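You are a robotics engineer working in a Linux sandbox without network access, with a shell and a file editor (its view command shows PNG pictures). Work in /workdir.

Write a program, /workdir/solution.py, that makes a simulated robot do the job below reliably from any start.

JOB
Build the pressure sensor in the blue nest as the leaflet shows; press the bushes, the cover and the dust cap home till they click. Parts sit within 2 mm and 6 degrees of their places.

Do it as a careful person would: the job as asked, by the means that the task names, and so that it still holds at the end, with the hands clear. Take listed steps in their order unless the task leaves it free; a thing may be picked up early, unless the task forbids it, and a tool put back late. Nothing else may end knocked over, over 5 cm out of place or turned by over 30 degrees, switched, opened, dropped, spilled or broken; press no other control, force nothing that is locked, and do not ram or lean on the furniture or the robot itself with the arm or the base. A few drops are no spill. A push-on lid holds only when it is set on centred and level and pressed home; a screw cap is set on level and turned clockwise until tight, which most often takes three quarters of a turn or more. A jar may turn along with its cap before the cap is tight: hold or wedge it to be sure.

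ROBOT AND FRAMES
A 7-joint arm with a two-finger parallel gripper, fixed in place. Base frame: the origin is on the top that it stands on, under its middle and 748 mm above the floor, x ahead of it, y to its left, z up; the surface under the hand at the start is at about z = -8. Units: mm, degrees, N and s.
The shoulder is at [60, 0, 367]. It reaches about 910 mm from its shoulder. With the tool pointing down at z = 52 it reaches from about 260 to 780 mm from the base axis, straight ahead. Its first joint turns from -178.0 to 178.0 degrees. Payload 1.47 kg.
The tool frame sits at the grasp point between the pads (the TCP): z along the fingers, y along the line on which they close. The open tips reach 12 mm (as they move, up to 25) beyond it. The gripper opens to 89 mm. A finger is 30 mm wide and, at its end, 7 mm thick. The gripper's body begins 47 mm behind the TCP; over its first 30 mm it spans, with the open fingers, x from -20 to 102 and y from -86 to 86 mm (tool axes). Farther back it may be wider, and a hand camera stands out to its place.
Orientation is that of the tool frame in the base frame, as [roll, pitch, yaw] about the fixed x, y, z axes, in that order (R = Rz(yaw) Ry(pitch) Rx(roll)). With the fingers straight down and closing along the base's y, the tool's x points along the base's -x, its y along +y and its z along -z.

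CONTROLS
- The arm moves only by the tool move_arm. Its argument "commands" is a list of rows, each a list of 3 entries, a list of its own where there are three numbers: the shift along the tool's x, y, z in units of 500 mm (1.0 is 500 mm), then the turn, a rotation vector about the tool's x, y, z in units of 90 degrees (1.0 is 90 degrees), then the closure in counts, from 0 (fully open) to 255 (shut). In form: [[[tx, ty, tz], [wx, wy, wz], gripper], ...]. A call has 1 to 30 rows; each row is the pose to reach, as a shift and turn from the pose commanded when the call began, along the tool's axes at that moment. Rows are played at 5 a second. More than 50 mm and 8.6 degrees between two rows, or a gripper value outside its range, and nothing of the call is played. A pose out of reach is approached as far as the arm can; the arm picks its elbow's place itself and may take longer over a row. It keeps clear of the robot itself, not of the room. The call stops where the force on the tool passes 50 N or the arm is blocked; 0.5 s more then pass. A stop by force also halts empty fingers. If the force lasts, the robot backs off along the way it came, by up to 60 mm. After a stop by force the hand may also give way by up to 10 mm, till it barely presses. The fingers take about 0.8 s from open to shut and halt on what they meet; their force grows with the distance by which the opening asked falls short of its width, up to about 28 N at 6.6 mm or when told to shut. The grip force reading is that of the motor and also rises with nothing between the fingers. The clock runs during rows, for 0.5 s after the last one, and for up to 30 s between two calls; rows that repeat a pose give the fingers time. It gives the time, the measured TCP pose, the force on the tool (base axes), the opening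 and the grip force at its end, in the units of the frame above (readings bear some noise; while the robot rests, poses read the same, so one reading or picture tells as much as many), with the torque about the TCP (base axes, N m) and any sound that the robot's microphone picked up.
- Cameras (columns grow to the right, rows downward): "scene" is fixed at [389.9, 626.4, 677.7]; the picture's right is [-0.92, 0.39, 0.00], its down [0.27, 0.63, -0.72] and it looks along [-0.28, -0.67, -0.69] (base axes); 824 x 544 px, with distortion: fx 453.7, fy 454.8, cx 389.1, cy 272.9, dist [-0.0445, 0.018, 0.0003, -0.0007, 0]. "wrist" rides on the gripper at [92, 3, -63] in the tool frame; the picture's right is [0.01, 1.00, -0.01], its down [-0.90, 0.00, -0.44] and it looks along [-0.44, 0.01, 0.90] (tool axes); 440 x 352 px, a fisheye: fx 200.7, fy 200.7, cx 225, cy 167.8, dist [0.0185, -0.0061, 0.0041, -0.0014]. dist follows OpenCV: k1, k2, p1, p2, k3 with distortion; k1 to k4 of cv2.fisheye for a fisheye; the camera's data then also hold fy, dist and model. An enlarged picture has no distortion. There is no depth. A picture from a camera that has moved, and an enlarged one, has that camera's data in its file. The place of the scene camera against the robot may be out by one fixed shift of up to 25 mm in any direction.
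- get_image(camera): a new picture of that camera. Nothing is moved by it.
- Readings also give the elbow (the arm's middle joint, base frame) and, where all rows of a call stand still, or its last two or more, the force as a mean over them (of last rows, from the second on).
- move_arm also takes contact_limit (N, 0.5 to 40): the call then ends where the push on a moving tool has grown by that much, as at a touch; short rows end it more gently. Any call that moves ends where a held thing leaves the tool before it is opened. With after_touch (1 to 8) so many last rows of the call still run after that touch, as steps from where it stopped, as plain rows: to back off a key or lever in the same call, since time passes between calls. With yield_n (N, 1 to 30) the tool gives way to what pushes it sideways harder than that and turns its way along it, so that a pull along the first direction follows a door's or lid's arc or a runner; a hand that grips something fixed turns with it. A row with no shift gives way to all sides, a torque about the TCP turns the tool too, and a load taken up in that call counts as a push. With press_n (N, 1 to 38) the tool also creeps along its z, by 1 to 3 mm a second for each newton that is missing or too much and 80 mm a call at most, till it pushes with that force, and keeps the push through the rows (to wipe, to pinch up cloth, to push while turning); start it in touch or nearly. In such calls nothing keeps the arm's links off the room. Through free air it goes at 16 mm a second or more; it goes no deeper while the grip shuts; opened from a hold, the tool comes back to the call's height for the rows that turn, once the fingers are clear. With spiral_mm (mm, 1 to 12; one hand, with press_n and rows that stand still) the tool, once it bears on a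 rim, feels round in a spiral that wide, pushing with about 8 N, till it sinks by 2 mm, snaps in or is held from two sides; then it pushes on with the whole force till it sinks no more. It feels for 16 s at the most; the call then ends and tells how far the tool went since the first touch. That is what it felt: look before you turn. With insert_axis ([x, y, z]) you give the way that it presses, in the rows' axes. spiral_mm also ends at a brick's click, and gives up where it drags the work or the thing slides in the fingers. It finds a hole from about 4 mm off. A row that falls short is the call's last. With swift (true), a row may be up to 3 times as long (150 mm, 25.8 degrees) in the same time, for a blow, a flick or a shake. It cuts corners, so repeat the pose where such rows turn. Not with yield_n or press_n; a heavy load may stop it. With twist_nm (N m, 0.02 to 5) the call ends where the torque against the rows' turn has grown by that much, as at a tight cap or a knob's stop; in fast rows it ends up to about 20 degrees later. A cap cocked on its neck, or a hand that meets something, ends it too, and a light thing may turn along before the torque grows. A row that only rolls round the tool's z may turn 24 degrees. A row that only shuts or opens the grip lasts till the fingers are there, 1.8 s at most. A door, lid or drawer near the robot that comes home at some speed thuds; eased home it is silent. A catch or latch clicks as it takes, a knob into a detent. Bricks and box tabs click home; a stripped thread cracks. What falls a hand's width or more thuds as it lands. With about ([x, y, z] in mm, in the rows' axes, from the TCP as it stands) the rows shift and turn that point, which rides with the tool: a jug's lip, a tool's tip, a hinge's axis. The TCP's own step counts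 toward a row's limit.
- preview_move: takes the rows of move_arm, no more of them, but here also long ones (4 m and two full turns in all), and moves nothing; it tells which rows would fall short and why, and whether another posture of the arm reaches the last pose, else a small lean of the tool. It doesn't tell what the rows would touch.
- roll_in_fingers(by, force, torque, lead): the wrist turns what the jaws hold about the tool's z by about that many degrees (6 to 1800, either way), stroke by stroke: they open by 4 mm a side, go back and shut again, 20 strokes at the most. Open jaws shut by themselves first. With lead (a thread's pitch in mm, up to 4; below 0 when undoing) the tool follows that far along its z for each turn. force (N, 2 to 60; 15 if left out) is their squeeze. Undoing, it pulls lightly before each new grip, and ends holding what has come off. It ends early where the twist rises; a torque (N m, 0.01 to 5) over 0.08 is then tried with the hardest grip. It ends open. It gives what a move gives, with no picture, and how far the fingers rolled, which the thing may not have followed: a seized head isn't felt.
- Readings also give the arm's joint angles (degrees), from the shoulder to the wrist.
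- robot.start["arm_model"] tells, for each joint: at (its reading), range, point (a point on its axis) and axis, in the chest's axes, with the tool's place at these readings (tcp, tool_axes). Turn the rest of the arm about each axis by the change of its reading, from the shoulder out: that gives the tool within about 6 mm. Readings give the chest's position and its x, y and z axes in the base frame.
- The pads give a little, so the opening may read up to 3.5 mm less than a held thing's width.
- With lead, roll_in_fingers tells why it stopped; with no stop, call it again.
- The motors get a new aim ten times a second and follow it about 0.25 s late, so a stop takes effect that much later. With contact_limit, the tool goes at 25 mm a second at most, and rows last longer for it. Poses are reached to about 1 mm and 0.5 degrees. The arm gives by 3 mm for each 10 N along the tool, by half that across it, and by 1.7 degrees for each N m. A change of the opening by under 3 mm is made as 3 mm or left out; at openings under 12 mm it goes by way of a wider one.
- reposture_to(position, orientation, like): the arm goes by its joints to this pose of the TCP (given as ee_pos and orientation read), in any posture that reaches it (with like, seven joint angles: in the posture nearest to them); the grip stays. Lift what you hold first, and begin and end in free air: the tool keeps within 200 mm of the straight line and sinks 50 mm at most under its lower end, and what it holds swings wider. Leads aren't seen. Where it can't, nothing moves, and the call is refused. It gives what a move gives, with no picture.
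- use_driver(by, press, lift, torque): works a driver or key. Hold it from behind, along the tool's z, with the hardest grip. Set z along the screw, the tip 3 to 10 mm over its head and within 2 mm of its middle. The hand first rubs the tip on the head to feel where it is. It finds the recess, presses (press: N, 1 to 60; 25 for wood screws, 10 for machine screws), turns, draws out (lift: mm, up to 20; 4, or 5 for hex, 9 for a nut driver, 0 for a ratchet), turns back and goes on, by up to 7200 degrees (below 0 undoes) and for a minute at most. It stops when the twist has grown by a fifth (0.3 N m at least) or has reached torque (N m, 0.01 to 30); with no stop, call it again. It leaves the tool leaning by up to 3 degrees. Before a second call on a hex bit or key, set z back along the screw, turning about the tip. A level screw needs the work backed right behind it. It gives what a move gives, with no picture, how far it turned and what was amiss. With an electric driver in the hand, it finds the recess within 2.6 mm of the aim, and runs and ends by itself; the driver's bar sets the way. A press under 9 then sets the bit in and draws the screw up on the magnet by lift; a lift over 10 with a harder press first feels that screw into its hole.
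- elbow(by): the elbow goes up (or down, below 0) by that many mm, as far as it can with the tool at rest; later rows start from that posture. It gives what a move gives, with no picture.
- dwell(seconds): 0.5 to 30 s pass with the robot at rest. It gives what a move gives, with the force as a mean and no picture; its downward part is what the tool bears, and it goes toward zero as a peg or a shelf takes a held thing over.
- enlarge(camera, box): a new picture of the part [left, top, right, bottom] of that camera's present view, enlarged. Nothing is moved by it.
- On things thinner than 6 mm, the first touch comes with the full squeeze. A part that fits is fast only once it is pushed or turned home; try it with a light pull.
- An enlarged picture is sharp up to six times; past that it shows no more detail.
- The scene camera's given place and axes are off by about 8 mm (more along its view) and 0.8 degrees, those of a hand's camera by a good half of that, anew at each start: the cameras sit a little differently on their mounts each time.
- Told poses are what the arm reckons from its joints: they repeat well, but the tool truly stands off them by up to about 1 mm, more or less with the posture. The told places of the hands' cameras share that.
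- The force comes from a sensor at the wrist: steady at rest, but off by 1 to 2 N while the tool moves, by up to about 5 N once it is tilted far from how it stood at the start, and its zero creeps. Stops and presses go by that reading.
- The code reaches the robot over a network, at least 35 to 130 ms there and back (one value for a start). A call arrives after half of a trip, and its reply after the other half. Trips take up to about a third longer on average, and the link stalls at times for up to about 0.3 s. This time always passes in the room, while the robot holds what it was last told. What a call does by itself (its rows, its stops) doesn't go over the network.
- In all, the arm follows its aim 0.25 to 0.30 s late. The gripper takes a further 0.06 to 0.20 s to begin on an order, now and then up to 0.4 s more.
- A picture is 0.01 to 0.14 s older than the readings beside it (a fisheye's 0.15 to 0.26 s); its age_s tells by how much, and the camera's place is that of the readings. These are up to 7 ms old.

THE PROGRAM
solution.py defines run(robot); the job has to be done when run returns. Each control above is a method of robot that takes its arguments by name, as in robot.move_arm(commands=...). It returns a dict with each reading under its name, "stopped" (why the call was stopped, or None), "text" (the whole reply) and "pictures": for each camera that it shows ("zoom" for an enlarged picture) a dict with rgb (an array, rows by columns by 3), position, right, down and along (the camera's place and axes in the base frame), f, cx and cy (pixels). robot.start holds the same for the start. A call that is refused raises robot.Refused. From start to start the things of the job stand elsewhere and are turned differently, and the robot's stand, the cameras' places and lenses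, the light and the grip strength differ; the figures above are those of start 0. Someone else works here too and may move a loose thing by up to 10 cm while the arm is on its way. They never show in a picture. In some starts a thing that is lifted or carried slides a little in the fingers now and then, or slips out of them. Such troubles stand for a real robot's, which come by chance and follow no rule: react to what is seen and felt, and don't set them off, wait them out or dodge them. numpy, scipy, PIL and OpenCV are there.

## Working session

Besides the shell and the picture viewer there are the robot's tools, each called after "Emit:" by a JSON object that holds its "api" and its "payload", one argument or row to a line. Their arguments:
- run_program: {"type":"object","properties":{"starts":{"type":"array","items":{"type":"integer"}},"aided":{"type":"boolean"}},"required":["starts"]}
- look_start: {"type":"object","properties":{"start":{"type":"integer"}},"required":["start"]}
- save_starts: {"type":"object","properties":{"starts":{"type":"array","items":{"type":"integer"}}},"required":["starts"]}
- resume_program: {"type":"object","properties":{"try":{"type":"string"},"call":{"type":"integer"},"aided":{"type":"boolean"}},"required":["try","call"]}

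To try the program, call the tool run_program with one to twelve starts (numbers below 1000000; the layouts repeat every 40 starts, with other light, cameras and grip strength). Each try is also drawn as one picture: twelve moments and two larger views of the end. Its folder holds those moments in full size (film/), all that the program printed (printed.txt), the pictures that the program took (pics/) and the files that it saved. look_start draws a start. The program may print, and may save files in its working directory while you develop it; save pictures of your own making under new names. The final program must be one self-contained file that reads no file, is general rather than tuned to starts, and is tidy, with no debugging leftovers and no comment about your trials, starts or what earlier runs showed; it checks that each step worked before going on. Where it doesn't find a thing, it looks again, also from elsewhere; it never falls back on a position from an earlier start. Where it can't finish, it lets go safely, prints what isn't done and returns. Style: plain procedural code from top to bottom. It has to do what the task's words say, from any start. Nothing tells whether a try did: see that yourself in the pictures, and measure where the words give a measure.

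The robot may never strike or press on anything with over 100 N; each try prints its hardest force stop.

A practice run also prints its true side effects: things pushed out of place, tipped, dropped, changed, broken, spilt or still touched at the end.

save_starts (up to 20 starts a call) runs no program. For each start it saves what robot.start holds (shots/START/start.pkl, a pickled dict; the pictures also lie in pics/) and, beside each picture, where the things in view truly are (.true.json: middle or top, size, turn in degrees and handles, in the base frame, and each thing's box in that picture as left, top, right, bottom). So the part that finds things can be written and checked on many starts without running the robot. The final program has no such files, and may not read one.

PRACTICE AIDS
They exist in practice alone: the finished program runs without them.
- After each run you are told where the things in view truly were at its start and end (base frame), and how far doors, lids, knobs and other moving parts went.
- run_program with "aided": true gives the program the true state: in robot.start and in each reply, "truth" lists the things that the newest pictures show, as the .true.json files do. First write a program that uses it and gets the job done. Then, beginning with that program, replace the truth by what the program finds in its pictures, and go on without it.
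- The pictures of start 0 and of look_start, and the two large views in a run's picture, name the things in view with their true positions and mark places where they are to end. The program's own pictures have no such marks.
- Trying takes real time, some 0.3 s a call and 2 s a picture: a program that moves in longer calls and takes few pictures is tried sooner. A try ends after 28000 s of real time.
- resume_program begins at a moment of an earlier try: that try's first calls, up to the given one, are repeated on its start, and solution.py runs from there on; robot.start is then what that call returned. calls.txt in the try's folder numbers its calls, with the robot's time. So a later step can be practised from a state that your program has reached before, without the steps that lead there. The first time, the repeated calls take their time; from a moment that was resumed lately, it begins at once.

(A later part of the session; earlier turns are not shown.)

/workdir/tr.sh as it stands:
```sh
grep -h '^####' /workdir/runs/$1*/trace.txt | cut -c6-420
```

```bash
cd /workdir && sh tr.sh 032_start99 | grep -v "^   rec"
```

```text
   REFUSED reposture_to it found no way there; nothing moved [302. -61. 304.] [ -68.  -44.    1.  171.   56.   85. -131.]
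   REFUSED reposture_to it found no way there; nothing moved [302. -61. 304.] [ -68.  -44.    1.  171.   56.   85. -131.]
   REFUSED reposture_to it found no way there; nothing moved [302. -61. 304.] [ -68.  -44.    1.  171.   56.   85. -131.]
   REFUSED reposture_to it found no way there; nothing moved [302. -61. 304.] [ -68.  -44.    1.  171.   56.   85. -131.]
   REFUSED reposture_to it found no way there; nothing moved [302. -61. 380.] [ -71.  -52.    1.  163.   55.   97. -120.]
CAL [-0.09 -0.01  0.1   0.01  0.05 -0.11  0.    0.   -0.06  0.11 -0.  ] [-1.745  1.018  7.504  0.023  0.545  0.051 -0.242 -0.697  2.04   0.19   0.012] [0.94, 0.88, 0.86, 0.88, 0.89]
TOUCH 0.23
  see [10] 1.0 lean 0.1 err [-1.   2.1 -1.5] tilt 0
  see [11] 0.93 lean 0.1 err [-1.8  0.1  1.8] tilt 0
  see [12] 0.99 lean 0.1 err [-0.9  1.4  1.2] tilt 0
  see [13] 0.94 lean 0.1 err [-0.   1.9  1.4] tilt 0
  see [14] 1.0 lean 0.0 err [-1.4  0.5  1.2] tilt 0
  see [15] 0.83 lean 0.0 err [-1.7  0.4  0.8] tilt 0
  see [17] 0.79 lean 0.1 err [-0.8  1.   0.4] tilt 0
  see [18] 0.91 lean 0.0 err [-1.3 -1.3  1.6] tilt 0
  see [21] 0.81 lean 0.3 err [-0.9 -1.   1.1] tilt 0
  see [22] 0.87 lean 0.0 err [-1.7 -1.5  1.4] tilt 0
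TRAY 0.83
FOUND [] 72.0
== STEP housing call 54
  see [24] 0.75 lean 0.0 err [-0.1 -0.3  0.7] tilt 0
housing misfit [173.  -12.3  29. ] t 75.0
  see [25] 0.81 lean 0.0 err [ 0.1 -0.3  0.6] tilt 0
  at grip [0.5, -0.1, 0.3] 0.19 slant 15
  grip 42.5 42.4 [ 0.2  0.4 -1.1]
  held 26 [-0.09  0.25  0.1   0.12  0.36 -0.49] 0.83
  held 27 [ 0.   -0.05  0.02 -0.01  0.01  0.01] 0.84
  seat 28 [0.16 0.29 0.07] 0.02 0.92
  down (0, 0) [ 0.1   0.23 -0.08] [0.2 0.1 0.1] [0.4, 0.0, 0.5]
  see [29] 0.8 lean 0.3 err [-0.2 -0.3 -0.2] tilt 0
  seat 30 [ 0.09  0.1  -0.03] -0.03 0.9
housing misfit [ 0.4 -0.1  0.3] t 107.5
== STEP bush 1 call 82
  see [31] 0.93 lean 0.0 err [0.3 0.5 1.1] tilt 0
bush 1 misfit [425.9 -12.8   0. ] t 111.5
  see [32] 0.95 lean 0.0 err [0.1 0.3 1. ] tilt 0
  at grip [0.4, -0.2, 0.3] -0.22 slant 0
  grip 16.2 16.1 [ 0.2 -0.3  0.1]
  held 33 [ 0.63 -0.3  -0.64  0.51  0.21 -0.29] 0.82
  held 34 [ 0.4   0.47 -0.25  0.02  0.24 -0.34] 0.86
  seat 35 [ 0.05  0.68 -0.03] -0.03 0.84
  down (0, 0) [-0.08 -0.31 -5.3 ] [ 0.1 -0.2  0. ] [0.4, -0.2, 0.1]
  see [36] 0.96 lean 0.2 err [-0.4  0.2  0.5] tilt 0
  seat 37 [-0.88  0.07  0.2 ] 0.05 0.75
bush 1 misfit [0.1 1.5 0.2] t 144.9
  press 6 1.07 [0.2 0.1] [-0.2, -0.2, 5.9] False 0.0
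  press 12 0.97 [0.1 0. ] [-0.6, 0.2, 11.3] False 0.0
  press 19 0.87 [ 0.1 -0.1] [-2.1, -1.2, 19.3] False 0.0
  press 26 0.77 [ 0.1 -0.1] [-2.6, -0.9, 24.8] False 0.0
   ! 119 [340.2, -73.4, 52.7] None snap
  press 32 -0.03 [-0.2 -0. ] [-3.3, -0.8, 33.3] True 0.0
  ease 0.97 [-0.6 -0.2] [0.5, -0.1, 0.0] 0.0
  see [38] 0.96 lean 0.2 err [-0.3  0.2  0.3] tilt 0
  seat 39 [-1.   -0.01  0.27] 0.01 0.76
bush 1 misfit [0.3 0.4 0.2] t 170.7
== STEP bush 2 call 126
  see [40] 0.93 lean 0.0 err [ 0.2 -0.6  1. ] tilt 0
bush 2 misfit [116.  -12.9   0. ] t 175.0
  see [41] 0.91 lean 0.0 err [ 0.2 -0.7  1.1] tilt 0
  at grip [0.4, 0.0, 0.1] -0.14 slant 0
  grip 16.2 15.6 [ 0.1 -0.3  0.1]
  held 42 [ 0.78  0.23 -0.29  0.35  0.39  0.29] 0.82
  held 43 [ 0.2  -0.08 -0.08  0.09  0.13  0.36] 0.82
  seat 44 [-0.8   0.22 -0.06] 0.19 0.81
  down (0, 0) [-0.14 -0.15 -5.86] [0.  0.2 0.2] [0.4, -0.3, -0.2]
  see [45] 0.98 lean 0.1 err [ 0.3 -0.2  0.6] tilt 0
  seat 46 [-0.52 -0.1   0.18] 0.16 0.75
bush 2 misfit [0.1 1.8 0.2] t 207.8
   ! 159 [285.8, -12.1, 53.3] stopped in row 8: the force on the tool passed its limit at 70 N (the readings are from after the stop); the commanded pose is now the measured one snap
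  press 6 0.57 [-1.5 -0.6] [1.2, -0.1, 1.5] True 0.0
  ease 2.07 [-1.2 -0.5] [0.3, 0.0, 0.0] 0.0
  see [47] 0.96 lean 0.2 err [ 0.4 -0.1  0.4] tilt 0
  seat 48 [-0.57 -0.01  0.21] 0.14 0.75
bush 2 misfit [0.2 0.6 0.3] t 224.1
== STEP block call 166
  see [49] 0.98 lean 0.0 err [ 0.2 -0.4  0.6] tilt 0
block misfit [126.9 -25.2  74. ] t 227.0
  see [50] 0.96 lean 0.0 err [ 0.2 -0.5  0.6] tilt 0
  at grip [0.2, -0.3, -0.1] 0.16 slant 0
  grip 10.1 10.0 [ 0.1 -0.1 -0.2]
  held 51 [ 0.12 -0.11 -0.18 -0.29  0.04 -0.28] 0.74
  held 52 [ 0.03 -0.03  0.   -0.16 -0.01 -0.03] 0.76
  seat 53 [-1.28  1.13 -0.08] 0.09 0.73
  down (0, 0) [-0.05 -0.27 -2.95] [-0.1  0.2  0. ] [0.7, -0.6, -0.1]
  see [54] 0.96 lean 0.2 err [-0.2 -0.4  1.2] tilt 0
  seat 55 [-1.21  0.33  0.15] 0.03 0.76
block misfit [0.2 0.3 0.3] t 257.8
== STEP board call 194
  see [56] 0.91 lean 0.0 err [-0.6  0.1  0.4] tilt 0
board misfit [219.8 -24.5  17.6] t 261.0
  see [57] 0.92 lean 0.0 err [-0.7 -0.1  0.5] tilt 0
  at grip [0.6, -0.4, 0.2] 0.07 slant 0
  grip 12.1 12.0 [ 0.1 -0.4 -0.2]
  held 58 [ 0.14  0.18 -0.24  0.03 -0.34 -0.04] 0.83
  held 59 [ 0.37 -0.04 -0.1   0.12  0.01  0.04] 0.82
  seat 60 [-1.05 -0.52  0.28] -0.26 0.54
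  down (0, 0) [ 0.23  0.07 -5.15] [-0.   0.3  0.2] [0.5, -0.5, -0.2]
   ! 216 [317.7, -39.4, 61.7] stopped in row 3: it sank and bears again, or is held from two sides; the commanded pose is now the measured one None
  spiral [ 1.88  1.64 -0.14] [ 0.5 -0.2 -0.5] [1.2, 0.6, -0.2]
  see [61] 0.91 lean 0.1 err [-0.6  0.1 -1.1] tilt 0
  seat 62 [-0.26  0.85  0.25] 0.11 0.72
board misfit [ 0.6 -0.8  0.1] t 296.6
== STEP ring call 223
  see [63] 0.99 lean 0.0 err [-0.6  0.1  0.6] tilt 0
ring misfit [266.  -18.4   0. ] t 299.9
  see [64] 1.0 lean 0.0 err [-0.7 -0.   0.5] tilt 0
  at grip [0.6, -0.5, 0.2] 0.22 slant 0
  grip 19.2 19.2 [ 0.2 -0.2 -0.3]
  held 65 [ 0.1   0.22 -0.24  0.16 -0.09  0.58] 0.81
  held 66 [ 0.37 -0.22 -0.03 -0.09  0.19  0.58] 0.78
  seat 67 [-1.13  0.92  0.29] 0.29 0.64
  down (0, 0) [  0.56  -0.06 -12.97] [0.1 0.1 0.1] [0.4, -0.5, 0.4]
  held 68 [-0.02 -0.01 -0.03 -0.02  0.23  0.41] 0.8
  seat 69 [-0.84  1.06  0.08] 0.17 0.7
  down (0, 0) [  0.26   0.04 -12.9 ] [-0.2 -0.1 -0.2] [0.7, -0.3, 0.4]
  held 70 [-0.06  0.    0.14 -0.01  0.19  0.24] 0.79
  seat 71 [0.21 0.98 0.19] 0.02 0.58
  down (1, 0) [  0.3    0.17 -12.17] [ 0.1 -0.2 -0.1] [0.5, -0.7, 0.1]
  held 72 [-0.05 -0.01  0.02  0.01 -0.1   0.21] 0.79
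  seat 73 [-0.77  0.95  0.05] 0.14 0.82
  down (-1, 0) [ -0.55   0.16 -12.99] [0.  0.4 0.3] [0.4, -0.7, 0.2]
  held 74 [-0.05  0.1  -0.1   0.06  1.33  0.13] 0.77
  seat 75 [0.54 1.08 0.29] 1.03 0.79
  down (0, 1) [ -0.15   0.23 -13.06] [ 0.1 -0.2 -0.2] [0.6, -0.6, 0.4]
  held 76 [ 0.24  0.   -0.07 -0.04  0.1   0.16] 0.79
  seat 77 [-0.95  0.92  0.38] 0.93 0.7
  down (0, -1) [ -0.13   0.06 -12.98] [-0.  -0.   0.3] [1.2, -0.7, 0.4]
  held 78 [-0.29  0.08 -0.16  0.04  0.11 -0.1 ] 0.83
  see [80] 0.95 lean 0.1 err [-0.8 -0.3  0.4] tilt 0
  see [81] 1.0 lean 0.0 err [-0.6 -0.2  0.4] tilt 0
ring misfit [103.2 -33.7   0. ] t 374.7
  see [82] 1.0 lean 0.0 err [-0.6 -0.4  0.3] tilt 0
  at grip [0.6, -0.5, 0.0] 0.45 slant 0
  grip 19.2 19.2 [ 0.1  0.1 -0.5]
  held 83 [0.08 0.01 0.09 0.08 0.09 0.08] 0.77
  held 84 [-0.01 -0.08  0.01  0.01 -0.04  0.11] 0.86
  seat 85 [-1.04  0.51  0.32] -0.24 0.74
  down (0, 0) [  0.94   0.27 -12.3 ] [ 0.2  0.1 -0. ] [1.4, 1.5, 0.1]
  held 86 [-0.    0.02  0.07 -0.02  0.13  0.15] 0.83
  seat 87 [0.36 0.54 0.35] -0.2 0.76
  down (0, 0) [-0.   -0.36 -1.56] [0.1 0.1 0.2] [0.6, -0.7, 0.0]
  see [88] 0.97 lean 0.2 err [-0.7 -0.5  0.2] tilt 0
  seat 89 [-0.02 -0.1   0.13] -0.24 0.87
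ring misfit [0.3 0.3 0.3] t 412.8
== STEP gasket call 316
  see [90] 0.99 lean 0.0 err [0.1 0.4 0.6] tilt 0
gasket misfit [339.2 -12.9   9.9] t 416.6
  see [91] 0.98 lean 0.0 err [0.1 0.5 0.5] tilt 0
  at grip [0.4, -0.6, 0.3] 0.73 slant 0
  grip 3.6 3.6 [-0.4 -0.1 -0. ]
  held 92 [-0.15 -0.01 -0.08 -0.28  0.19 -0.56] 0.89
  held 93 [ 0.1   0.16  0.08  0.    0.06 -0.09] 0.94
  seat 94 [ 0.27  0.92 -0.03] 0.0 0.69
  down (0, 0) [ 0.24 -0.56 -9.96] [-0.3  0.1  0.1] [0.6, -0.8, 0.1]
  see [95] 0.95 lean 4.4 err [-0.  -0.1  0.3] tilt 4
  seat 96 [ 0.75 -0.42 -0.41] 0.13 0.54
gasket misfit [1.6 5.6 4.4] t 446.9
  seat 97 [-0.95  0.57  0.18] 0.04 0.78
  press 6 6.13 [-0.2 -0.3] [0.7, -1.1, 5.5] False 45.1
  press 12 2.73 [-0.1 -0.5] [1.2, 0.7, 10.9] False 45.1
  press 19 -0.77 [-0.3 -0.5] [-0.8, -0.6, 20.2] False 46.4
  press 19 -0.77 [-0.4 -0.6] [-0.9, -0.9, 20.1] False 46.4
   ! 355 [312.9, -43.2, 54.8] stopped in row 6: the held thing left the tool; the commanded pose is now the measured one None
  ease 1.13 [-0.6 -0.9] [0.5, -0.8, 0.2] 44.4
  see [98] 0.76 lean 0.3 err [-0.4  0.   0.4] tilt 0
  seat 99 [-0.75  0.52  0.45] 0.41 0.75
gasket misfit [0.1 0.2 0.4] t 472.4
== STEP cover call 362
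  see [100] 0.81 lean 0.0 err [-0.4 -0.   0.3] tilt 0
cover misfit [353.6 -32.5  51.1] t 476.2
  see [101] 0.82 lean 0.0 err [-0.   0.1  0.5] tilt 0
  at grip [0.4, -0.9, 0.3] 0.26 slant 0
  grip 15.2 15.1 [-0.2 -0.2 -0.3]
  held 102 [-0.01  0.47  0.04  0.18  0.29  3.31] 0.65
  held 103 [-0.26 -0.27 -0.11  0.09  0.04  0.27] 0.7
  seat 104 [-0.53  0.94 -0.01] 0.44 0.7
  down (0, 0) [-0.07  0.11 -1.42] [ 0.1 -0.1 -0.1] [0.2, -1.2, 2.1]
  see [105] 0.8 lean 0.2 err [-0.4  0.2  0.3] tilt 0
  seat 106 [-0.88  0.09  0.26] 0.44 0.73
cover misfit [0.3 1.5 0.2] t 507.1
  press 6 1.17 [ 0.5 -0. ] [0.0, -0.8, 6.2] False 0.0
  press 12 1.07 [ 0.5 -0.1] [-0.5, -0.8, 11.5] False 0.0
  press 19 0.97 [ 0.7 -0.3] [-1.7, -0.7, 19.4] False 0.0
   ! 398 [312.9, -42.5, 101.3] None snap
  press 26 -0.03 [-0.1 -0.1] [-2.5, -0.5, 25.0] True 0.0
  ease 0.87 [-0.3 -0.3] [0.6, -0.9, 0.1] 0.0
  see [107] 0.79 lean 0.3 err [-0.4  0.   0. ] tilt 0
  seat 108 [-0.64  0.07 -0.12] -0.14 0.69
cover misfit [ 0.5 -0.1  0.6] t 530.0
== STEP seal call 405
  see [109] 1.0 lean 0.0 err [-0.7  0.3  0.1] tilt 0
seal misfit [315.6 -40.7   0. ] t 533.5
  see [110] 1.0 lean 0.0 err [-0.5  0.   0.3] tilt 0
  at grip [0.2, -0.8, 0.2] 0.13 slant 0
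  grip 24.3 23.6 [ 0.  -0.4 -0. ]
  held 111 [-0.01  0.03  0.04 -0.55 -0.04  0.04] 0.93
  held 112 [ 0.09  0.07  0.06 -0.22  0.08 -0.04] 0.89
  seat 113 [ 0.04 -0.18  0.15] -0.03 0.76
  down (0, 0) [  0.14  -0.39 -21.77] [0.1 0.  0. ] [0.4, -0.9, 0.2]
  see [114] 1.0 lean 0.5 err [-0.4  0.4 -1.2] tilt 0
  seat 115 [ 0.25 -0.16 -0.01] 0.03 0.8
seal misfit [ 0.4 21.1  0.5] t 564.6
  press 6 1.39 [-0.5  0.2] [-0.6, -0.6, 7.9] False 0.0
  press 12 -0.31 [-0.8 -0.1] [-1.4, -0.6, 14.4] False 0.0
  press 12 -0.31 [-0.8 -0.1] [-0.4, -0.9, 11.3] False 0.0
  ease 2.19 [-0.4  0.1] [0.6, -0.8, 0.2] 0.0
  seat 116 [-0.73  0.55  0.15] -0.13 0.78
  press 6 19.55 [0.  0.1] [0.3, -1.0, 5.7] False 16.8
  press 12 17.05 [-0.2  0.3] [-0.2, -0.9, 10.4] False 17.2
  press 19 3.05 [-0.6  0.9] [1.3, -0.9, 10.7] False 17.2
  press 19 -0.25 [-0.6  0.4] [-1.1, -0.7, 17.4] False 18.0
  press 19 -0.25 [-0.6  0.4] [-1.3, -0.7, 17.8] False 18.0
  ease 2.35 [-0.4  0.3] [0.7, -0.7, -0.1] 16.8
  see [117] 0.98 lean 0.4 err [-0.7  0.1 -1.6] tilt 0
  seat 118 [ 0.09 -0.28  0.19] -0.17 0.81
seal misfit [ 0.9 -1.1  0.5] t 611.8
== STEP cap call 462
  see [119] 0.78 lean 0.0 err [-0.6  0.   0.5] tilt 0
cap misfit [422.3 -65.8   0. ] t 616.4
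  see [120] 0.78 lean 0.0 err [-0.4 -0.1  0.4] tilt 0
  at grip [0.6, -0.9, 0.5] -0.31 slant 0
  grip 20.7 20.4 [ 0.2 -0.1  0.2]
  held 121 [ 0.45  0.13 -0.28  0.18  0.07  0.47] 0.94
  held 122 [ 0.1  -0.09  0.04  0.01  0.04  0.55] 0.93
  seat 123 [-0.15  0.02  0.16] -0.33 0.85
  down (0, 0) [  0.47   0.1  -11.69] [0.1 0.1 0.1] [0.5, -0.6, 0.3]
   ! 484 [312.7, -42.5, 94.0] stopped in row 3: it sank and bears again, or is held from two sides; the commanded pose is now the measured one snap
  spiral [ 0.45 -0.34 -0.39] [0.1 0.  0.1] [1.1, -0.6, 0.5]
  see [124] 0.69 lean 0.3 err [-0.5  0.4  0.3] tilt 0
  seat 125 [-0.26 -0.37 -0.01] -0.09 0.86
cap misfit [ 0.1 -0.1  0.3] t 652.4
The sensor is built.
```

```bash
cd /workdir && sh tr.sh 032_start86 | sed -n '/== STEP housing/,$p'; sh tr.sh 032_start100 | sed -n '/== STEP seal/,$p' | head -50
```

```text
== STEP housing call 52
  see [23] 0.73 lean 0.0 err [ 0.4  0.  -0.1] tilt 0
housing misfit [212.5 -12.7  10.4] t 66.1
  see [24] 0.7 lean 0.0 err [ 0.1 -0.1 -0.2] tilt 0
  at grip [0.2, 0.2, 0.1] -0.23 slant 15
  grip 59.0 58.9 [ 0.3 -0.3 -0.9]
   ! 69 [314.8, 223.1, 106.8] the held thing left the tool; the commanded pose is now the measured one None
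LOST housing 0.0 [316. 222.  65.]
  see [25] 0.07 lean 0.4 err [60.7 36.4  0.8] tilt 12
  see [26] 0.19 lean 0.4 err [60.7 36.4  0.8] tilt 12
   rec 28 housing [(0, 0.09, -125)]
   rec 28 cover [(0, 0.1, -48)]
   rec 29 housing [(0, 0.46, 127)]
   rec 29 cover [(0, 0.45, 37)]
   rec 30 housing [(0, 0.28, -8)]
   rec 31 housing [(0, 0.4, 53)]
   rec 32 housing [(0, 0.22, -54)]
   rec 33 housing [(0, 0.27, -20)]
   rec 34 housing [(0, 0.18, -65)]
   rec 38 housing [(0, 0.33, 17)]
   rec 38 cover [(0, 0.36, 15)]
   rec 40 housing [(0, 0.07, -131)]
   rec 40 cover [(0, 0.12, -40)]
   rec 41 housing [(0, 0.38, 59)]
   rec 41 cover [(0, 0.34, 10)]
   rec 43 housing [(0, 0.37, 47)]
   rec 43 cover [(0, 0.33, 8)]
   rec 45 housing [(0, 0.42, 95)]
   rec 45 cover [(0, 0.4, 25)]
   rec 48 housing [(0, 0.29, -4)]
   rec 48 cover [(0, 0.31, 1)]
   rec 50 housing [(0, 0.51, 160)]
   rec 50 cover [(0, 0.46, 39)]
   rec 52 housing [(0, 0.36, 35)]
   rec 52 cover [(0, 0.3, -1)]
   rec 54 housing [(0, 0.12, -75)]
   rec 54 cover [(0, 0.27, -2)]
   rec 57 housing [(0, 0.38, 44)]
   rec 57 cover [(0, 0.45, 17)]
Not done: the housing could not be fitted, nor what follows it.
== STEP seal call 371
  see [95] 1.0 lean 0.0 err [-0.2 -1.  -0.5] tilt 0
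seal misfit [357.5 -41.    0. ] t 517.8
  see [96] 1.0 lean 0.0 err [-0.4 -1.  -0.4] tilt 0
  at grip [-0.2, -0.3, 0.6] -0.42 slant 10
  grip 24.4 23.9 [ 0.4 -0.1  0.4]
  held 97 [-0.04  0.05  0.09 -0.27  0.4   0.23] 0.91
   rec 99 board [(0, 0.12, -150), (17, 0.17, -127), (34, 0.13, -144), (57, 0.18, -65)]
   rec 99 seal [(0, 1.0, 113)]
  see [99] 1.0 lean 0.0 err [ 0.5 -0.1 -0.9] tilt 0
  see [100] 0.99 lean 0.0 err [-0.2  0.  -0.6] tilt 0
seal misfit [319.5 -56.    0. ] t 566.1
  see [101] 0.98 lean 0.0 err [-0.1 -0.1 -0.8] tilt 0
  at grip [0.3, -0.8, 0.7] 0.96 slant 0
  grip 24.4 11.6 [ 0.4  0.2 -2.3]
   rec 103 board [(0, 0.12, -152), (17, 0.14, -137), (33, 0.12, -146), (59, 0.16, -60)]
   rec 103 seal [(0, 1.0, 115)]
  see [103] 1.0 lean 0.0 err [ 0.8 -0.3 -0.6] tilt 0
  see [104] 0.98 lean 0.0 err [ 0.2 -0.3 -0.8] tilt 0
seal misfit [320.  -56.2   0. ] t 593.2
  see [105] 0.98 lean 0.0 err [-0.1 -0.3 -0.7] tilt 0
  at grip [-0.2, -0.7, 0.9] 1.02 slant 0
  grip 24.4 11.6 [ 0.2 -0.5 -1.9]
   rec 107 board [(0, 0.13, -147), (18, 0.15, -136), (34, 0.13, -145), (60, 0.19, -66)]
   rec 107 seal [(0, 1.0, 115)]
  see [107] 1.0 lean 0.0 err [ 0.6 -0.6 -0.8] tilt 0
  see [108] 0.97 lean 0.0 err [-0.2 -1.  -0.7] tilt 0
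seal misfit [319.5 -56.2   0. ] t 618.6
  see [109] 0.97 lean 0.0 err [ 0.1 -0.8 -0.8] tilt 0
  at grip [-0.2, -0.6, 0.3] 0.86 slant 0
  grip 24.4 11.6 [ 0.4  0.3 -1.9]
   rec 111 board [(0, 0.13, -157), (17, 0.16, -134), (37, 0.13, -147), (59, 0.17, -68)]
   rec 111 seal [(0, 1.0, 115)]
  see [111] 1.0 lean 0.0 err [-0.3 -0.8 -0.9] tilt 0
  see [112] 0.99 lean 0.0 err [-0.6 -1.  -0.7] tilt 0
seal misfit [319.8 -56.2   0. ] t 644.8
  see [113] 0.94 lean 0.0 err [-1.  -0.7 -0.7] tilt 0
  at grip [-0.1, -0.6, 1.1] 0.85 slant 0
  grip 24.4 11.2 [-0.2 -0.2 -2.3]
   rec 115 board [(0, 0.12, -151), (17, 0.17, -127), (34, 0.13, -143), (58, 0.18, -61)]
   rec 115 seal [(0, 1.0, 115)]
  see [115] 1.0 lean 0.0 err [ 0.6 -1.  -0.8] tilt 0
  see [116] 0.99 lean 0.0 err [-0.  -0.8 -0.8] tilt 0
seal misfit [319.4 -56.2   0. ] t 671.0
  see [117] 0.98 lean 0.0 err [ 0.3 -0.8 -0.8] tilt 0
  at grip [0.1, -0.4, 0.7] 1.15 slant 0
  grip 24.4 11.2 [-0.1  0.2 -2.4]
   rec 119 board [(0, 0.12, -150), (16, 0.15, -135), (32, 0.13, -143), (60, 0.17, -69)]
   rec 119 seal [(0, 1.0, 115)]
  see [119] 1.0 lean 0.0 err [-0.3 -0.1 -0.8] tilt 0
```

```bash
cd /workdir && grep -v '^####' runs/032_start99/trace.txt | awk '$1>=140 && $1<=163 || $1>=205 && $1<=260' | cut -c1-260
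```

```text
140 192.7 rep [286.3, -11.9, 87.9] [-179.5, 0.0, -48.7] F[0.5, -0.2, -0.2] w15.6 g27.9 j[3, -5, -7, 177, -2, 7, 47]   
142 194.8 mov [287.0, -12.0, 88.0] [-179.8, 0.4, -48.7] F[0.3, 0.1, -0.3] w15.6 g27.9 j[3, -5, -7, 177, -2, 8, 46]   
143 196.6 mov [286.5, -11.8, 63.5] [179.8, 0.3, -48.7] F[0.4, -0.2, -0.3] w15.6 g27.7 j[0, 5, 2, 175, 14, 0, 36] {'contact_limit': 4}  
146 198.7 mov [285.3, -11.3, 61.4] [179.8, 0.3, -48.2] F[0.5, -0.2, 0.0] w15.6 g28.1 j[-2, 6, 3, 175, 14, -1, 36] {'contact_limit': 4}  
147 201.1 mov [285.9, -11.0, 52.3] [179.8, 0.3, -48.2] F[0.4, -0.3, -0.2] w15.1 g27.8 j[-5, 10, 6, 174, 13, -4, 36] {'contact_limit': 3}  
148 202.3 mov [285.9, -11.1, 52.3] [179.8, 0.3, -48.2] F[0.2, -0.1, -0.1] w22.1 g0.0 j[-5, 10, 6, 174, 13, -4, 36]   
149 203.7 mov [285.9, -11.4, 61.8] [179.8, 0.3, -48.2] F[0.4, 0.0, -0.2] w22.1 g0.0 j[-1, 6, 3, 175, 14, -1, 36]   
150 205.1 mov [285.5, -11.5, 103.9] [179.7, 0.6, -48.1] F[0.3, -0.1, -0.1] w22.1 g0.1 j[7, -12, -13, 177, -10, 15, 51]   
151 207.0 rep [268.5, -18.4, 136.2] [179.8, 14.9, -3.1] F[0.4, -0.1, -0.2] w22.1 g0.0 j[-4, -15, 0, 168, -1, 42, -1]   
152 207.8 mov [268.5, -18.5, 136.0] [179.8, 14.9, -3.3] F[0.4, 0.0, -0.2] w22.1 g0.1 j[-4, -15, 0, 168, -1, 42, -1]   
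155 210.5 mov [268.4, -18.5, 136.0] [179.8, 14.9, -3.3] F[0.4, -0.2, -0.2] w0.0 g20.8 j[-4, -15, 0, 168, -1, 42, -1]   
156 212.1 rep [286.9, -12.2, 74.4] [-180.0, 0.0, 11.5] F[0.4, -0.3, 0.1] w0.0 g21.4 j[-1, 1, -2, 176, 0, 3, -14]   
157 213.9 mov [287.3, -12.6, 57.5] [-180.0, 0.0, 11.4] F[0.3, -0.1, 0.1] w0.0 g20.8 j[-3, 8, 0, 175, 1, -3, -15] {'contact_limit': 4}  
158 215.7 mov [287.4, -12.4, 54.1] [-180.0, 0.0, 11.4] F[0.4, -0.2, 0.1] w0.0 g21.6 j[-3, 9, 0, 175, 1, -4, -15] {'contact_limit': 3} stopped in row 5: the force on the tool changed by as much as was asked; the commanded pose now lies on the ro 
159 218.1 mov [285.8, -12.1, 53.3] [-180.0, 0.0, 11.4] F[1.2, -0.1, 1.5] w0.0 g21.0 j[-3, 9, 0, 175, 1, -4, -15] {'press_n': 6, 'insert_axis': [-0.0, -1.2246467991473532e-16, 1.0]} stopped in row 8: the force on the tool passed its limit at 70 N (the readings 
160 219.3 mov [286.1, -12.2, 54.8] [-180.0, 0.0, 11.4] F[0.3, 0.0, 0.0] w0.0 g21.2 j[-3, 9, 0, 175, 1, -4, -15]   
161 220.7 mov [286.3, -12.4, 66.7] [-180.0, 0.0, 11.4] F[0.3, -0.2, 0.0] w0.0 g21.3 j[-2, 4, 0, 176, 1, 0, -15]   
162 221.7 mov [287.3, -12.5, 76.7] [-180.0, 0.0, 11.4] F[0.2, 0.1, -0.1] w0.0 g21.4 j[-2, 0, -1, 176, -1, 4, -14]   
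163 223.3 rep [268.9, -18.7, 136.8] [-180.0, 14.9, -3.1] F[0.1, -0.2, -0.4] w0.0 g21.5 j[-4, -15, 0, 168, -1, 42, -1]   
205 273.0 mov [503.5, -156.8, 37.7] [-180.0, 0.0, -31.2] F[0.6, -0.5, 0.3] w12.0 g28.1 j[-19, 34, 0, 127, 1, 20, 11]   
206 274.4 mov [502.9, -156.7, 48.7] [-180.0, 0.0, -31.2] F[0.5, -0.5, -0.1] w12.0 g27.5 j[-19, 32, 0, 127, 1, 21, 11]   
207 276.0 mov [503.5, -157.1, 89.4] [-180.0, 0.0, -31.2] F[0.4, -0.6, 0.0] w12.0 g27.9 j[-19, 26, -1, 128, 1, 26, 11]   
208 277.6 rep [317.4, -38.2, 95.0] [179.9, 0.0, -48.7] F[0.5, -0.8, -0.1] w12.0 g28.1 j[-7, -2, -2, 171, -1, 12, 41]   
210 279.1 mov [318.1, -38.2, 95.0] [-179.8, -0.4, -48.7] F[0.3, -0.4, 0.0] w12.0 g28.0 j[-7, -2, -2, 171, -1, 11, 41]   
211 280.9 mov [317.6, -38.3, 71.1] [-179.8, -0.3, -48.7] F[0.6, -0.6, 0.1] w12.0 g27.4 j[-7, 6, -1, 170, 1, 4, 40] {'contact_limit': 4}  
214 282.6 mov [317.9, -36.9, 68.1] [179.8, -0.6, -49.2] F[0.7, -0.5, 0.2] w12.0 g28.3 j[-4, 7, -4, 170, -2, 3, 43] {'contact_limit': 4}  
215 284.1 mov [317.8, -37.1, 66.7] [179.8, -0.6, -49.2] F[0.5, -0.5, -0.2] w12.0 g27.9 j[-4, 7, -4, 170, -1, 2, 42] {'contact_limit': 3} stopped in row 4: the force on the tool changed by as much as was asked; the commanded pose now lies on the ro 
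216 290.0 mov [317.7, -39.4, 61.7] [-179.7, -0.1, -48.5] F[1.2, 0.6, -0.2] w12.0 g28.0 j[-10, 9, 1, 170, 0, 1, 40] {'press_n': 6, 'spiral_mm': 2.5, 'insert_axis': [-0.005795031739500377, -0.0026927479706344423, 0.9999795831493283]} stopped in row 3: it sank an
217 291.4 mov [317.8, -39.5, 61.7] [-179.7, -0.1, -48.5] F[0.4, -0.3, 0.0] w18.8 g0.0 j[-10, 9, 1, 170, 0, 1, 40]   
218 292.8 mov [318.0, -39.4, 71.3] [-179.7, -0.1, -48.5] F[0.6, -0.7, -0.1] w18.8 g0.1 j[-11, 6, 2, 170, 0, 4, 40]   
219 294.2 mov [317.7, -39.8, 114.3] [-179.7, -0.1, -48.5] F[0.6, -0.3, -0.3] w18.8 g0.1 j[-11, -9, 2, 171, 2, 17, 38]   
220 295.8 rep [298.9, -42.9, 154.4] [-179.8, 14.7, -8.3] F[0.5, -0.4, -0.3] w18.8 g0.0 j[-7, -13, -4, 161, -1, 46, -1]   
221 296.6 mov [298.9, -42.9, 154.1] [-179.8, 14.8, -8.4] F[0.4, -0.6, -0.3] w18.8 g0.1 j[-7, -13, -4, 161, -1, 46, 0]   
224 299.1 rep [458.9, -248.3, 134.5] [-179.9, 15.1, -30.6] F[0.4, -0.3, -0.2] w18.8 g0.0 j[-31, 27, -1, 113, 0, 55, -2]   
225 299.9 mov [458.9, -247.9, 134.8] [-179.9, 15.0, -30.6] F[0.4, -0.3, 0.0] w18.8 g0.1 j[-30, 27, -1, 113, 0, 55, -2]   
227 302.1 mov [458.9, -247.9, 134.8] [-179.9, 15.0, -31.1] F[0.4, -0.2, -0.2] w30.0 g0.1 j[-30, 27, -1, 113, 1, 55, -1]   
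228 303.4 rep [479.7, -251.0, 93.3] [180.0, 0.0, -29.7] F[0.5, -0.4, -0.1] w30.0 g0.1 j[-30, 27, -1, 124, 1, 29, -2]   
229 304.3 mov [479.4, -250.8, 93.2] [180.0, 0.0, -29.7] F[0.5, -0.5, -0.1] w30.0 g0.1 j[-30, 27, -1, 124, 1, 29, -2]   
231 305.6 mov [479.4, -250.8, 93.1] [180.0, 0.0, -29.7] F[0.5, -0.6, -0.1] w30.0 g0.0 j[-30, 27, -1, 124, 1, 29, -2]   
232 308.8 mov [479.7, -251.1, 46.0] [180.0, 0.0, -29.7] F[0.8, -0.5, 0.2] w30.0 g0.0 j[-30, 34, -1, 123, 1, 23, -2] {'contact_limit': 4}  
233 310.6 mov [479.6, -251.0, 41.2] [180.0, 0.0, -29.7] F[0.6, -0.5, 0.2] w30.0 g0.1 j[-30, 35, -1, 123, 1, 22, -2] {'contact_limit': 3}  
234 312.4 mov [479.6, -251.0, 41.3] [180.0, 0.0, -29.7] F[0.5, -0.5, 0.2] w19.2 g28.2 j[-30, 35, -1, 123, 1, 22, -2]   
235 313.8 mov [479.4, -250.9, 51.6] [180.0, 0.0, -29.7] F[0.5, -0.7, -0.2] w19.2 g28.4 j[-30, 34, -1, 123, 1, 23, -2]   
236 315.4 mov [479.2, -251.0, 93.3] [180.0, 0.0, -29.7] F[0.6, -0.7, -0.1] w19.2 g27.2 j[-30, 27, -1, 124, 1, 29, -2]   
237 317.2 rep [317.2, -39.6, 100.9] [179.9, -0.1, 41.4] F[0.3, -0.6, 0.0] w19.2 g28.4 j[-12, -4, 3, 171, 1, 13, -51]   
239 319.2 mov [317.7, -39.5, 101.2] [-180.0, 0.1, 42.0] F[0.3, -0.6, 0.0] w19.2 g27.9 j[-12, -4, 3, 171, 1, 14, -51]   
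240 321.0 mov [316.9, -39.3, 76.4] [179.7, -0.2, 42.1] F[0.4, -0.5, 0.0] w19.2 g27.5 j[-12, 4, 2, 171, -2, 5, -49] {'contact_limit': 4}  
243 323.1 mov [317.6, -41.5, 74.8] [180.0, 0.0, 42.9] F[0.4, -0.7, -0.1] w19.2 g28.0 j[-12, 4, 2, 170, -2, 5, -51] {'contact_limit': 4}  
244 324.6 mov [317.4, -41.0, 72.2] [180.0, 0.0, 42.8] F[0.4, -0.5, 0.4] w19.2 g28.2 j[-12, 5, 2, 170, -2, 5, -50] {'contact_limit': 3} stopped in row 4: the force on the tool changed by as much as was asked; the commanded pose now lies on the ro 
245 325.8 mov [317.3, -41.2, 76.6] [180.0, 0.0, 42.9] F[0.6, -0.6, -0.1] w19.2 g28.2 j[-12, 4, 3, 170, -2, 6, -51]   
248 327.9 mov [317.6, -41.2, 74.5] [179.7, 0.4, 43.3] F[0.6, -0.7, -0.1] w19.2 g28.0 j[-11, 4, 1, 170, -6, 6, -48] {'contact_limit': 4}  
249 329.3 mov [317.7, -41.1, 72.3] [179.7, 0.4, 43.4] F[0.7, -0.3, 0.4] w19.2 g27.9 j[-11, 5, 0, 170, -6, 5, -48] {'contact_limit': 3} stopped in row 4: the force on the tool changed by as much as was asked; the commanded pose now lies on the ro 
250 330.5 mov [317.2, -41.4, 77.0] [179.7, 0.4, 43.4] F[0.6, -0.7, 0.0] w19.2 g28.2 j[-11, 4, 1, 170, -5, 6, -48]   
253 332.6 mov [318.9, -39.5, 74.2] [-179.9, 0.7, 43.4] F[0.4, -0.6, 0.0] w19.2 g27.4 j[-11, 5, 1, 169, -5, 6, -48] {'contact_limit': 4}  
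254 334.2 mov [319.4, -39.6, 71.6] [-179.9, 0.7, 43.4] F[0.5, -0.7, 0.1] w19.2 g27.9 j[-11, 6, 1, 169, -6, 6, -47] {'contact_limit': 3} stopped in row 5: the force on the tool changed by as much as was asked; the commanded pose now lies on the ro 
255 335.4 mov [319.5, -39.7, 76.6] [-179.9, 0.7, 43.4] F[0.4, -0.7, -0.2] w19.2 g27.9 j[-11, 4, 1, 169, -5, 7, -48]   
258 337.4 mov [316.3, -41.8, 75.3] [180.0, 0.0, 43.4] F[0.5, -0.7, -0.1] w19.2 g27.9 j[-13, 4, 3, 170, -2, 6, -51] {'contact_limit': 4}  
259 338.7 mov [316.6, -42.2, 72.6] [180.0, 0.0, 43.4] F[0.4, -0.7, 0.2] w19.2 g28.2 j[-12, 5, 2, 170, -3, 5, -51] {'contact_limit': 3} stopped in row 3: the force on the tool changed by as much as was asked; the commanded pose now lies on the ro 
260 339.9 mov [316.0, -42.1, 77.2] [180.0, 0.0, 43.4] F[0.3, -0.7, -0.3] w19.2 g28.1 j[-13, 3, 3, 170, -2, 6, -51]   
```

```bash
cd /workdir && sed -n '/== STEP seal/,$p' runs/032_start100/trace.txt | sed -n 1,62p | cut -c1-200
```

```text
#### == STEP seal call 371
372 517.0 rep [173.7, 143.0, 123.8] [-179.7, 15.0, 49.9] F[-0.3, -0.2, 0.5] w0.0 g22.5 j[51, -18, 0, 173, 1, 39, 0]   
373 517.8 mov [173.7, 143.7, 124.1] [-179.8, 15.0, 50.0] F[-0.1, 0.0, 0.2] w0.0 g22.4 j[51, -18, 0, 173, 1, 39, 0]   
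####   see [95] 1.0 lean 0.0 err [-0.2 -1.  -0.5] tilt 0
#### seal misfit [357.5 -41.    0. ] t 517.8
375 528.5 mov [173.7, 143.6, 124.0] [-179.8, 15.0, 50.0] F[0.2, -0.2, 0.6] w36.0 g0.1 j[51, -18, 0, 173, 1, 39, 0]   
376 529.7 rep [197.9, 156.8, 88.9] [179.9, 10.1, 15.1] F[0.0, -0.4, 0.6] w36.0 g0.0 j[48, -5, -1, 173, 14, 21, 18]   
377 530.5 mov [197.5, 156.7, 88.9] [179.9, 10.0, 15.3] F[-0.1, -0.3, 0.8] w36.0 g0.1 j[48, -5, -1, 173, 14, 21, 18]   
####   see [96] 1.0 lean 0.0 err [-0.4 -1.  -0.4] tilt 0
379 531.8 mov [197.6, 156.7, 88.9] [179.9, 10.0, 15.3] F[-0.1, -0.2, 0.4] w36.0 g0.1 j[48, -5, -1, 173, 14, 21, 18]   
380 535.1 mov [189.0, 154.2, 42.3] [179.9, 10.0, 15.3] F[0.0, -0.5, 0.6] w36.0 g0.1 j[46, 12, 9, 171, 38, 7, 1] {'contact_limit': 4}  
381 537.0 mov [188.8, 154.0, 37.5] [179.9, 10.0, 15.3] F[-0.2, -0.3, 0.6] w36.0 g0.0 j[44, 14, 11, 170, 40, 6, 0] {'contact_limit': 3}  
####   at grip [-0.2, -0.3, 0.6] -0.42 slant 10
382 538.8 mov [188.7, 153.9, 37.5] [179.9, 10.0, 15.3] F[0.0, -0.5, 0.5] w23.9 g28.1 j[44, 14, 11, 170, 40, 6, 0]   
####   grip 24.4 23.9 [ 0.4 -0.1  0.4]
383 540.3 mov [187.5, 153.7, 49.0] [179.9, 10.0, 15.3] F[-0.3, -0.4, 0.1] w23.9 g28.1 j[48, 9, 7, 172, 36, 9, 4]   
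384 541.9 mov [195.4, 155.4, 89.3] [179.9, 10.0, 15.3] F[0.0, -0.4, 0.3] w23.9 g28.2 j[49, -6, -1, 174, 14, 21, 19]   
385 544.4 rep [344.9, 221.0, 74.5] [179.9, 10.0, -107.1] F[-0.1, -0.6, 0.7] w23.9 g27.7 j[38, 16, 6, 153, 50, 4, 100]   
####   held 97 [-0.04  0.05  0.09 -0.27  0.4   0.23] 0.91
387 546.5 mov [344.9, 220.5, 52.6] [180.0, 10.4, -107.1] F[0.0, -0.4, 0.8] w23.9 g28.3 j[29, 22, 16, 150, 60, -1, 90] {'contact_limit': 4}  
388 548.7 mov [344.4, 220.8, 28.8] [180.0, 10.4, -107.1] F[-0.1, -0.9, 0.6] w23.9 g27.8 j[18, 30, 27, 148, 64, -8, 83] {'contact_limit': 4}  
389 550.4 mov [344.8, 220.4, 25.0] [180.0, 10.4, -107.1] F[0.3, -1.0, 1.8] w23.9 g28.4 j[17, 31, 28, 147, 64, -9, 83] {'contact_limit': 3} stopped in row 5: the force on the tool changed by as much as
390 551.9 mov [344.7, 220.4, 24.9] [180.0, 10.4, -107.1] F[-0.3, -0.8, 0.6] w30.0 g0.0 j[17, 31, 28, 147, 64, -9, 83]   
391 553.3 mov [344.5, 220.5, 35.3] [180.0, 10.4, -107.1] F[-0.2, -0.7, 0.4] w30.0 g0.0 j[21, 27, 24, 148, 64, -6, 84]   
392 554.8 mov [343.9, 220.2, 77.5] [180.0, 10.4, -107.1] F[0.1, -0.7, 0.5] w30.0 g0.0 j[38, 15, 6, 153, 52, 5, 99]   
393 557.6 rep [349.1, 229.1, 323.7] [179.9, -0.3, 37.9] F[-0.4, -0.3, 0.6] w30.0 g0.2 j[37, -19, 1, 137, 0, 62, 0]   
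394 558.4 mov [349.1, 229.4, 323.4] [-180.0, -0.2, 37.8] F[-0.1, 0.0, 0.6] w30.0 g0.0 j[37, -19, 1, 137, 0, 62, 0]   
####    rec 99 board [(0, 0.12, -150), (17, 0.17, -127), (34, 0.13, -144), (57, 0.18, -65)]
####    rec 99 seal [(0, 1.0, 113)]
####   see [99] 1.0 lean 0.0 err [ 0.5 -0.1 -0.9] tilt 0
397 565.2 rep [328.0, 212.2, 109.7] [-179.8, 15.2, 37.8] F[-0.1, -0.2, 0.8] w30.0 g0.1 j[36, 12, 2, 142, 0, 41, 1]   
398 566.1 mov [327.6, 212.1, 110.0] [-179.9, 15.1, 37.8] F[0.0, -0.1, 0.2] w30.0 g0.0 j[36, 12, 2, 142, 0, 41, 1]   
####   see [100] 0.99 lean 0.0 err [-0.2  0.  -0.6] tilt 0
#### seal misfit [319.5 -56.    0. ] t 566.1
400 568.6 mov [327.7, 212.1, 109.9] [-179.8, 15.1, 37.8] F[0.0, -0.1, 0.2] w36.0 g0.0 j[36, 12, 2, 142, 0, 41, 1]   
401 570.0 rep [343.9, 219.3, 73.1] [-179.9, 0.0, 44.9] F[-0.1, -0.2, 0.7] w36.0 g0.1 j[34, 15, 3, 151, -2, 13, -6]   
402 571.0 mov [344.0, 219.2, 73.3] [-179.9, -0.1, 44.9] F[-0.2, -0.4, 0.5] w36.0 g0.0 j[34, 15, 3, 151, -2, 13, -6]   
####   see [101] 0.98 lean 0.0 err [-0.1 -0.1 -0.8] tilt 0
404 572.3 mov [344.0, 219.2, 73.3] [-179.9, -0.1, 44.9] F[-0.1, -0.3, 0.4] w36.0 g0.0 j[34, 15, 3, 151, -2, 13, -6]   
405 575.5 mov [343.7, 219.3, 26.5] [-179.9, -0.1, 44.9] F[0.0, -0.5, 0.6] w36.0 g0.1 j[36, 26, 1, 149, -4, 5, -4] {'contact_limit': 4}  
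406 577.3 mov [344.1, 218.7, 22.0] [-179.9, -0.1, 44.9] F[0.3, -0.8, 0.7] w36.0 g0.2 j[36, 27, 1, 149, -4, 4, -4] {'contact_limit': 3} stopped in row 6: the force on the tool changed by as much as was
####   at grip [0.3, -0.8, 0.7] 0.96 slant 0
407 579.4 mov [344.3, 219.1, 23.3] [-179.9, -0.1, 44.9] F[-0.2, -0.9, 4.2] w11.6 g27.8 j[36, 27, 1, 149, -4, 4, -5]   
####   grip 24.4 11.6 [ 0.4  0.2 -2.3]
408 581.2 mov [344.1, 219.0, 23.3] [-179.9, 0.0, 44.9] F[-0.3, -0.6, 0.4] w35.6 g0.0 j[36, 27, 1, 149, -4, 4, -5]   
409 583.1 mov [343.8, 218.4, 72.7] [-179.9, -0.1, 44.9] F[-0.1, -0.5, 0.3] w35.6 g0.1 j[34, 16, 3, 151, -3, 13, -5]   
410 584.9 rep [348.5, 228.9, 323.9] [-179.9, -0.3, 37.8] F[-0.1, -0.2, 0.3] w35.6 g0.2 j[37, -20, 1, 137, 0, 62, 0]   
411 585.8 mov [348.5, 229.0, 323.5] [-179.9, -0.2, 37.8] F[-0.1, -0.4, 0.4] w35.6 g0.0 j[37, -19, 1, 137, 0, 62, 0]   
####    rec 103 board [(0, 0.12, -152), (17, 0.14, -137), (33, 0.12, -146), (59, 0.16, -60)]
####    rec 103 seal [(0, 1.0, 115)]
####   see [103] 1.0 lean 0.0 err [ 0.8 -0.3 -0.6] tilt 0
414 592.4 rep [328.2, 211.9, 110.0] [179.9, 14.9, 37.5] F[-0.2, -0.5, 0.5] w35.6 g0.1 j[36, 12, 2, 142, 0, 41, 1]   
415 593.2 mov [328.2, 211.5, 110.7] [-180.0, 14.9, 37.5] F[-0.1, -0.1, 0.3] w35.6 g0.1 j[36, 12, 2, 142, 0, 41, 1]   
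####   see [104] 0.98 lean 0.0 err [ 0.2 -0.3 -0.8] tilt 0
#### seal misfit [320.  -56.2   0. ] t 593.2
417 595.9 rep [344.6, 218.9, 72.5] [179.9, 0.2, 15.1] F[0.0, -0.6, 0.7] w35.6 g0.1 j[39, 16, -1, 151, 1, 14, 22]   
418 596.7 mov [344.7, 219.1, 72.9] [180.0, 0.2, 15.2] F[-0.1, -0.5, 0.6] w35.6 g0.1 j[39, 16, -1, 151, 1, 14, 22]   
####   see [105] 0.98 lean 0.0 err [-0.1 -0.3 -0.7] tilt 0
420 598.0 mov [344.0, 218.3, 72.8] [180.0, 0.2, 15.2] F[-0.1, -0.5, 0.5] w35.6 g0.1 j[39, 16, -1, 151, 1, 14, 21]   
421 601.3 mov [343.7, 218.8, 26.0] [180.0, 0.2, 15.2] F[0.0, -0.7, 0.5] w35.6 g0.1 j[38, 26, 0, 149, 2, 5, 21] {'contact_limit': 4}  
422 603.1 mov [343.9, 219.0, 22.1] [180.0, 0.2, 15.2] F[-0.2, -0.7, 0.9] w35.6 g0.1 j[38, 27, 0, 149, 2, 5, 21] {'contact_limit': 3} stopped in row 6: the force on the tool changed by as much as was a
####   at grip [-0.2, -0.7, 0.9] 1.02 slant 0
```

```bash
cd /workdir && grep -E '^ *(158|159|160)\b' runs/032_start99/calls.txt | cut -c1-600; cat dev/sh.py; python3 dev/sh.py 032_start99 67 87 60 53 -n 2 -k 1; grep -B3 -A3 "passed its limit" runs/032_start106/trace.txt runs/032_start112/trace.txt | grep '####' | cut -c1-200
```

```text
158 215.7 s move_arm
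159 218.1 s move_arm
160 219.3 s move_arm
# usage: sh.py run ids... [-k scale] [-n cols] [-raw]
exec(open('/workdir/dev/off.py').read())
a=sys.argv[2:]; k=1; n=4; raw='-raw' in a
if raw: a.remove('-raw')
if '-k' in a: i=a.index('-k'); k=float(a[i+1]); del a[i:i+2]
if '-n' in a: i=a.index('-n'); n=int(a[i+1]); del a[i:i+2]
P=load(runs(sys.argv[1])[0]); ims=[]
for i in a:
    if ':' in i: P=load(runs(i.split(':')[0])[0]); i=i.split(':')[1]
    p=prep(P[int(i)]); th=[]
    if 'fit' in p and not raw: th=[(shape_of(p['fit'][0]),p['fit'][1])]
    oth=[p['hand']]+[(shape_of(n_),M) for n_,M in p['at'].items() if th and n_ not in(p['fit'][0],'tray')]
    ims.append(over(p,th,k,'%s %s c%d'%(i,p['tag'],p['call']),others=oth))
save(ims,min(n,len(ims)))
runs/032_start106/trace.txt-####   at grip [-0.4, -0.5, 0.4] 0.68 slant 0
runs/032_start106/trace.txt:####    ! 411 [391.8, 98.9, 24.9] stopped in row 1: the force on the tool passed its limit at 50 N (the readings are from after the stop); the commanded pose is now the mea
runs/032_start106/trace.txt-####   grip 25.2 11.2 [ 1.2  0.1 -2.6]
runs/032_start106/trace.txt-####   at grip [-0.4, -0.3, 1.3] 0.83 slant 0
runs/032_start106/trace.txt:####    ! 523 [392.1, 99.8, 25.0] stopped in row 1: the force on the tool passed its limit at 50 N (the readings are from after the stop); the commanded pose is now the mea
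runs/032_start106/trace.txt-####   grip 25.2 11.2 [-0.3  0.5 -2.6]
runs/032_start106/trace.txt-####   at grip [-0.4, -0.1, 1.4] 0.88 slant 0
runs/032_start106/trace.txt:####    ! 667 [390.7, 101.2, 24.4] stopped in row 1: the force on the tool passed its limit at 50 N (the readings are from after the stop); the commanded pose is now the me
runs/032_start106/trace.txt-####   grip 25.2 19.9 [ 0.2  0.7 -2.1]
runs/032_start112/trace.txt-####   at grip [0.1, 0.3, 0.0] 0.84 slant 0
runs/032_start112/trace.txt:####    ! 664 [609.8, 133.6, 17.9] stopped in row 1: the force on the tool passed its limit at 50 N (the readings are from after the stop); the commanded pose is now the me
runs/032_start112/trace.txt-####   grip 24.0 19.7 [ 0.4 -0.4 -3.6]
```

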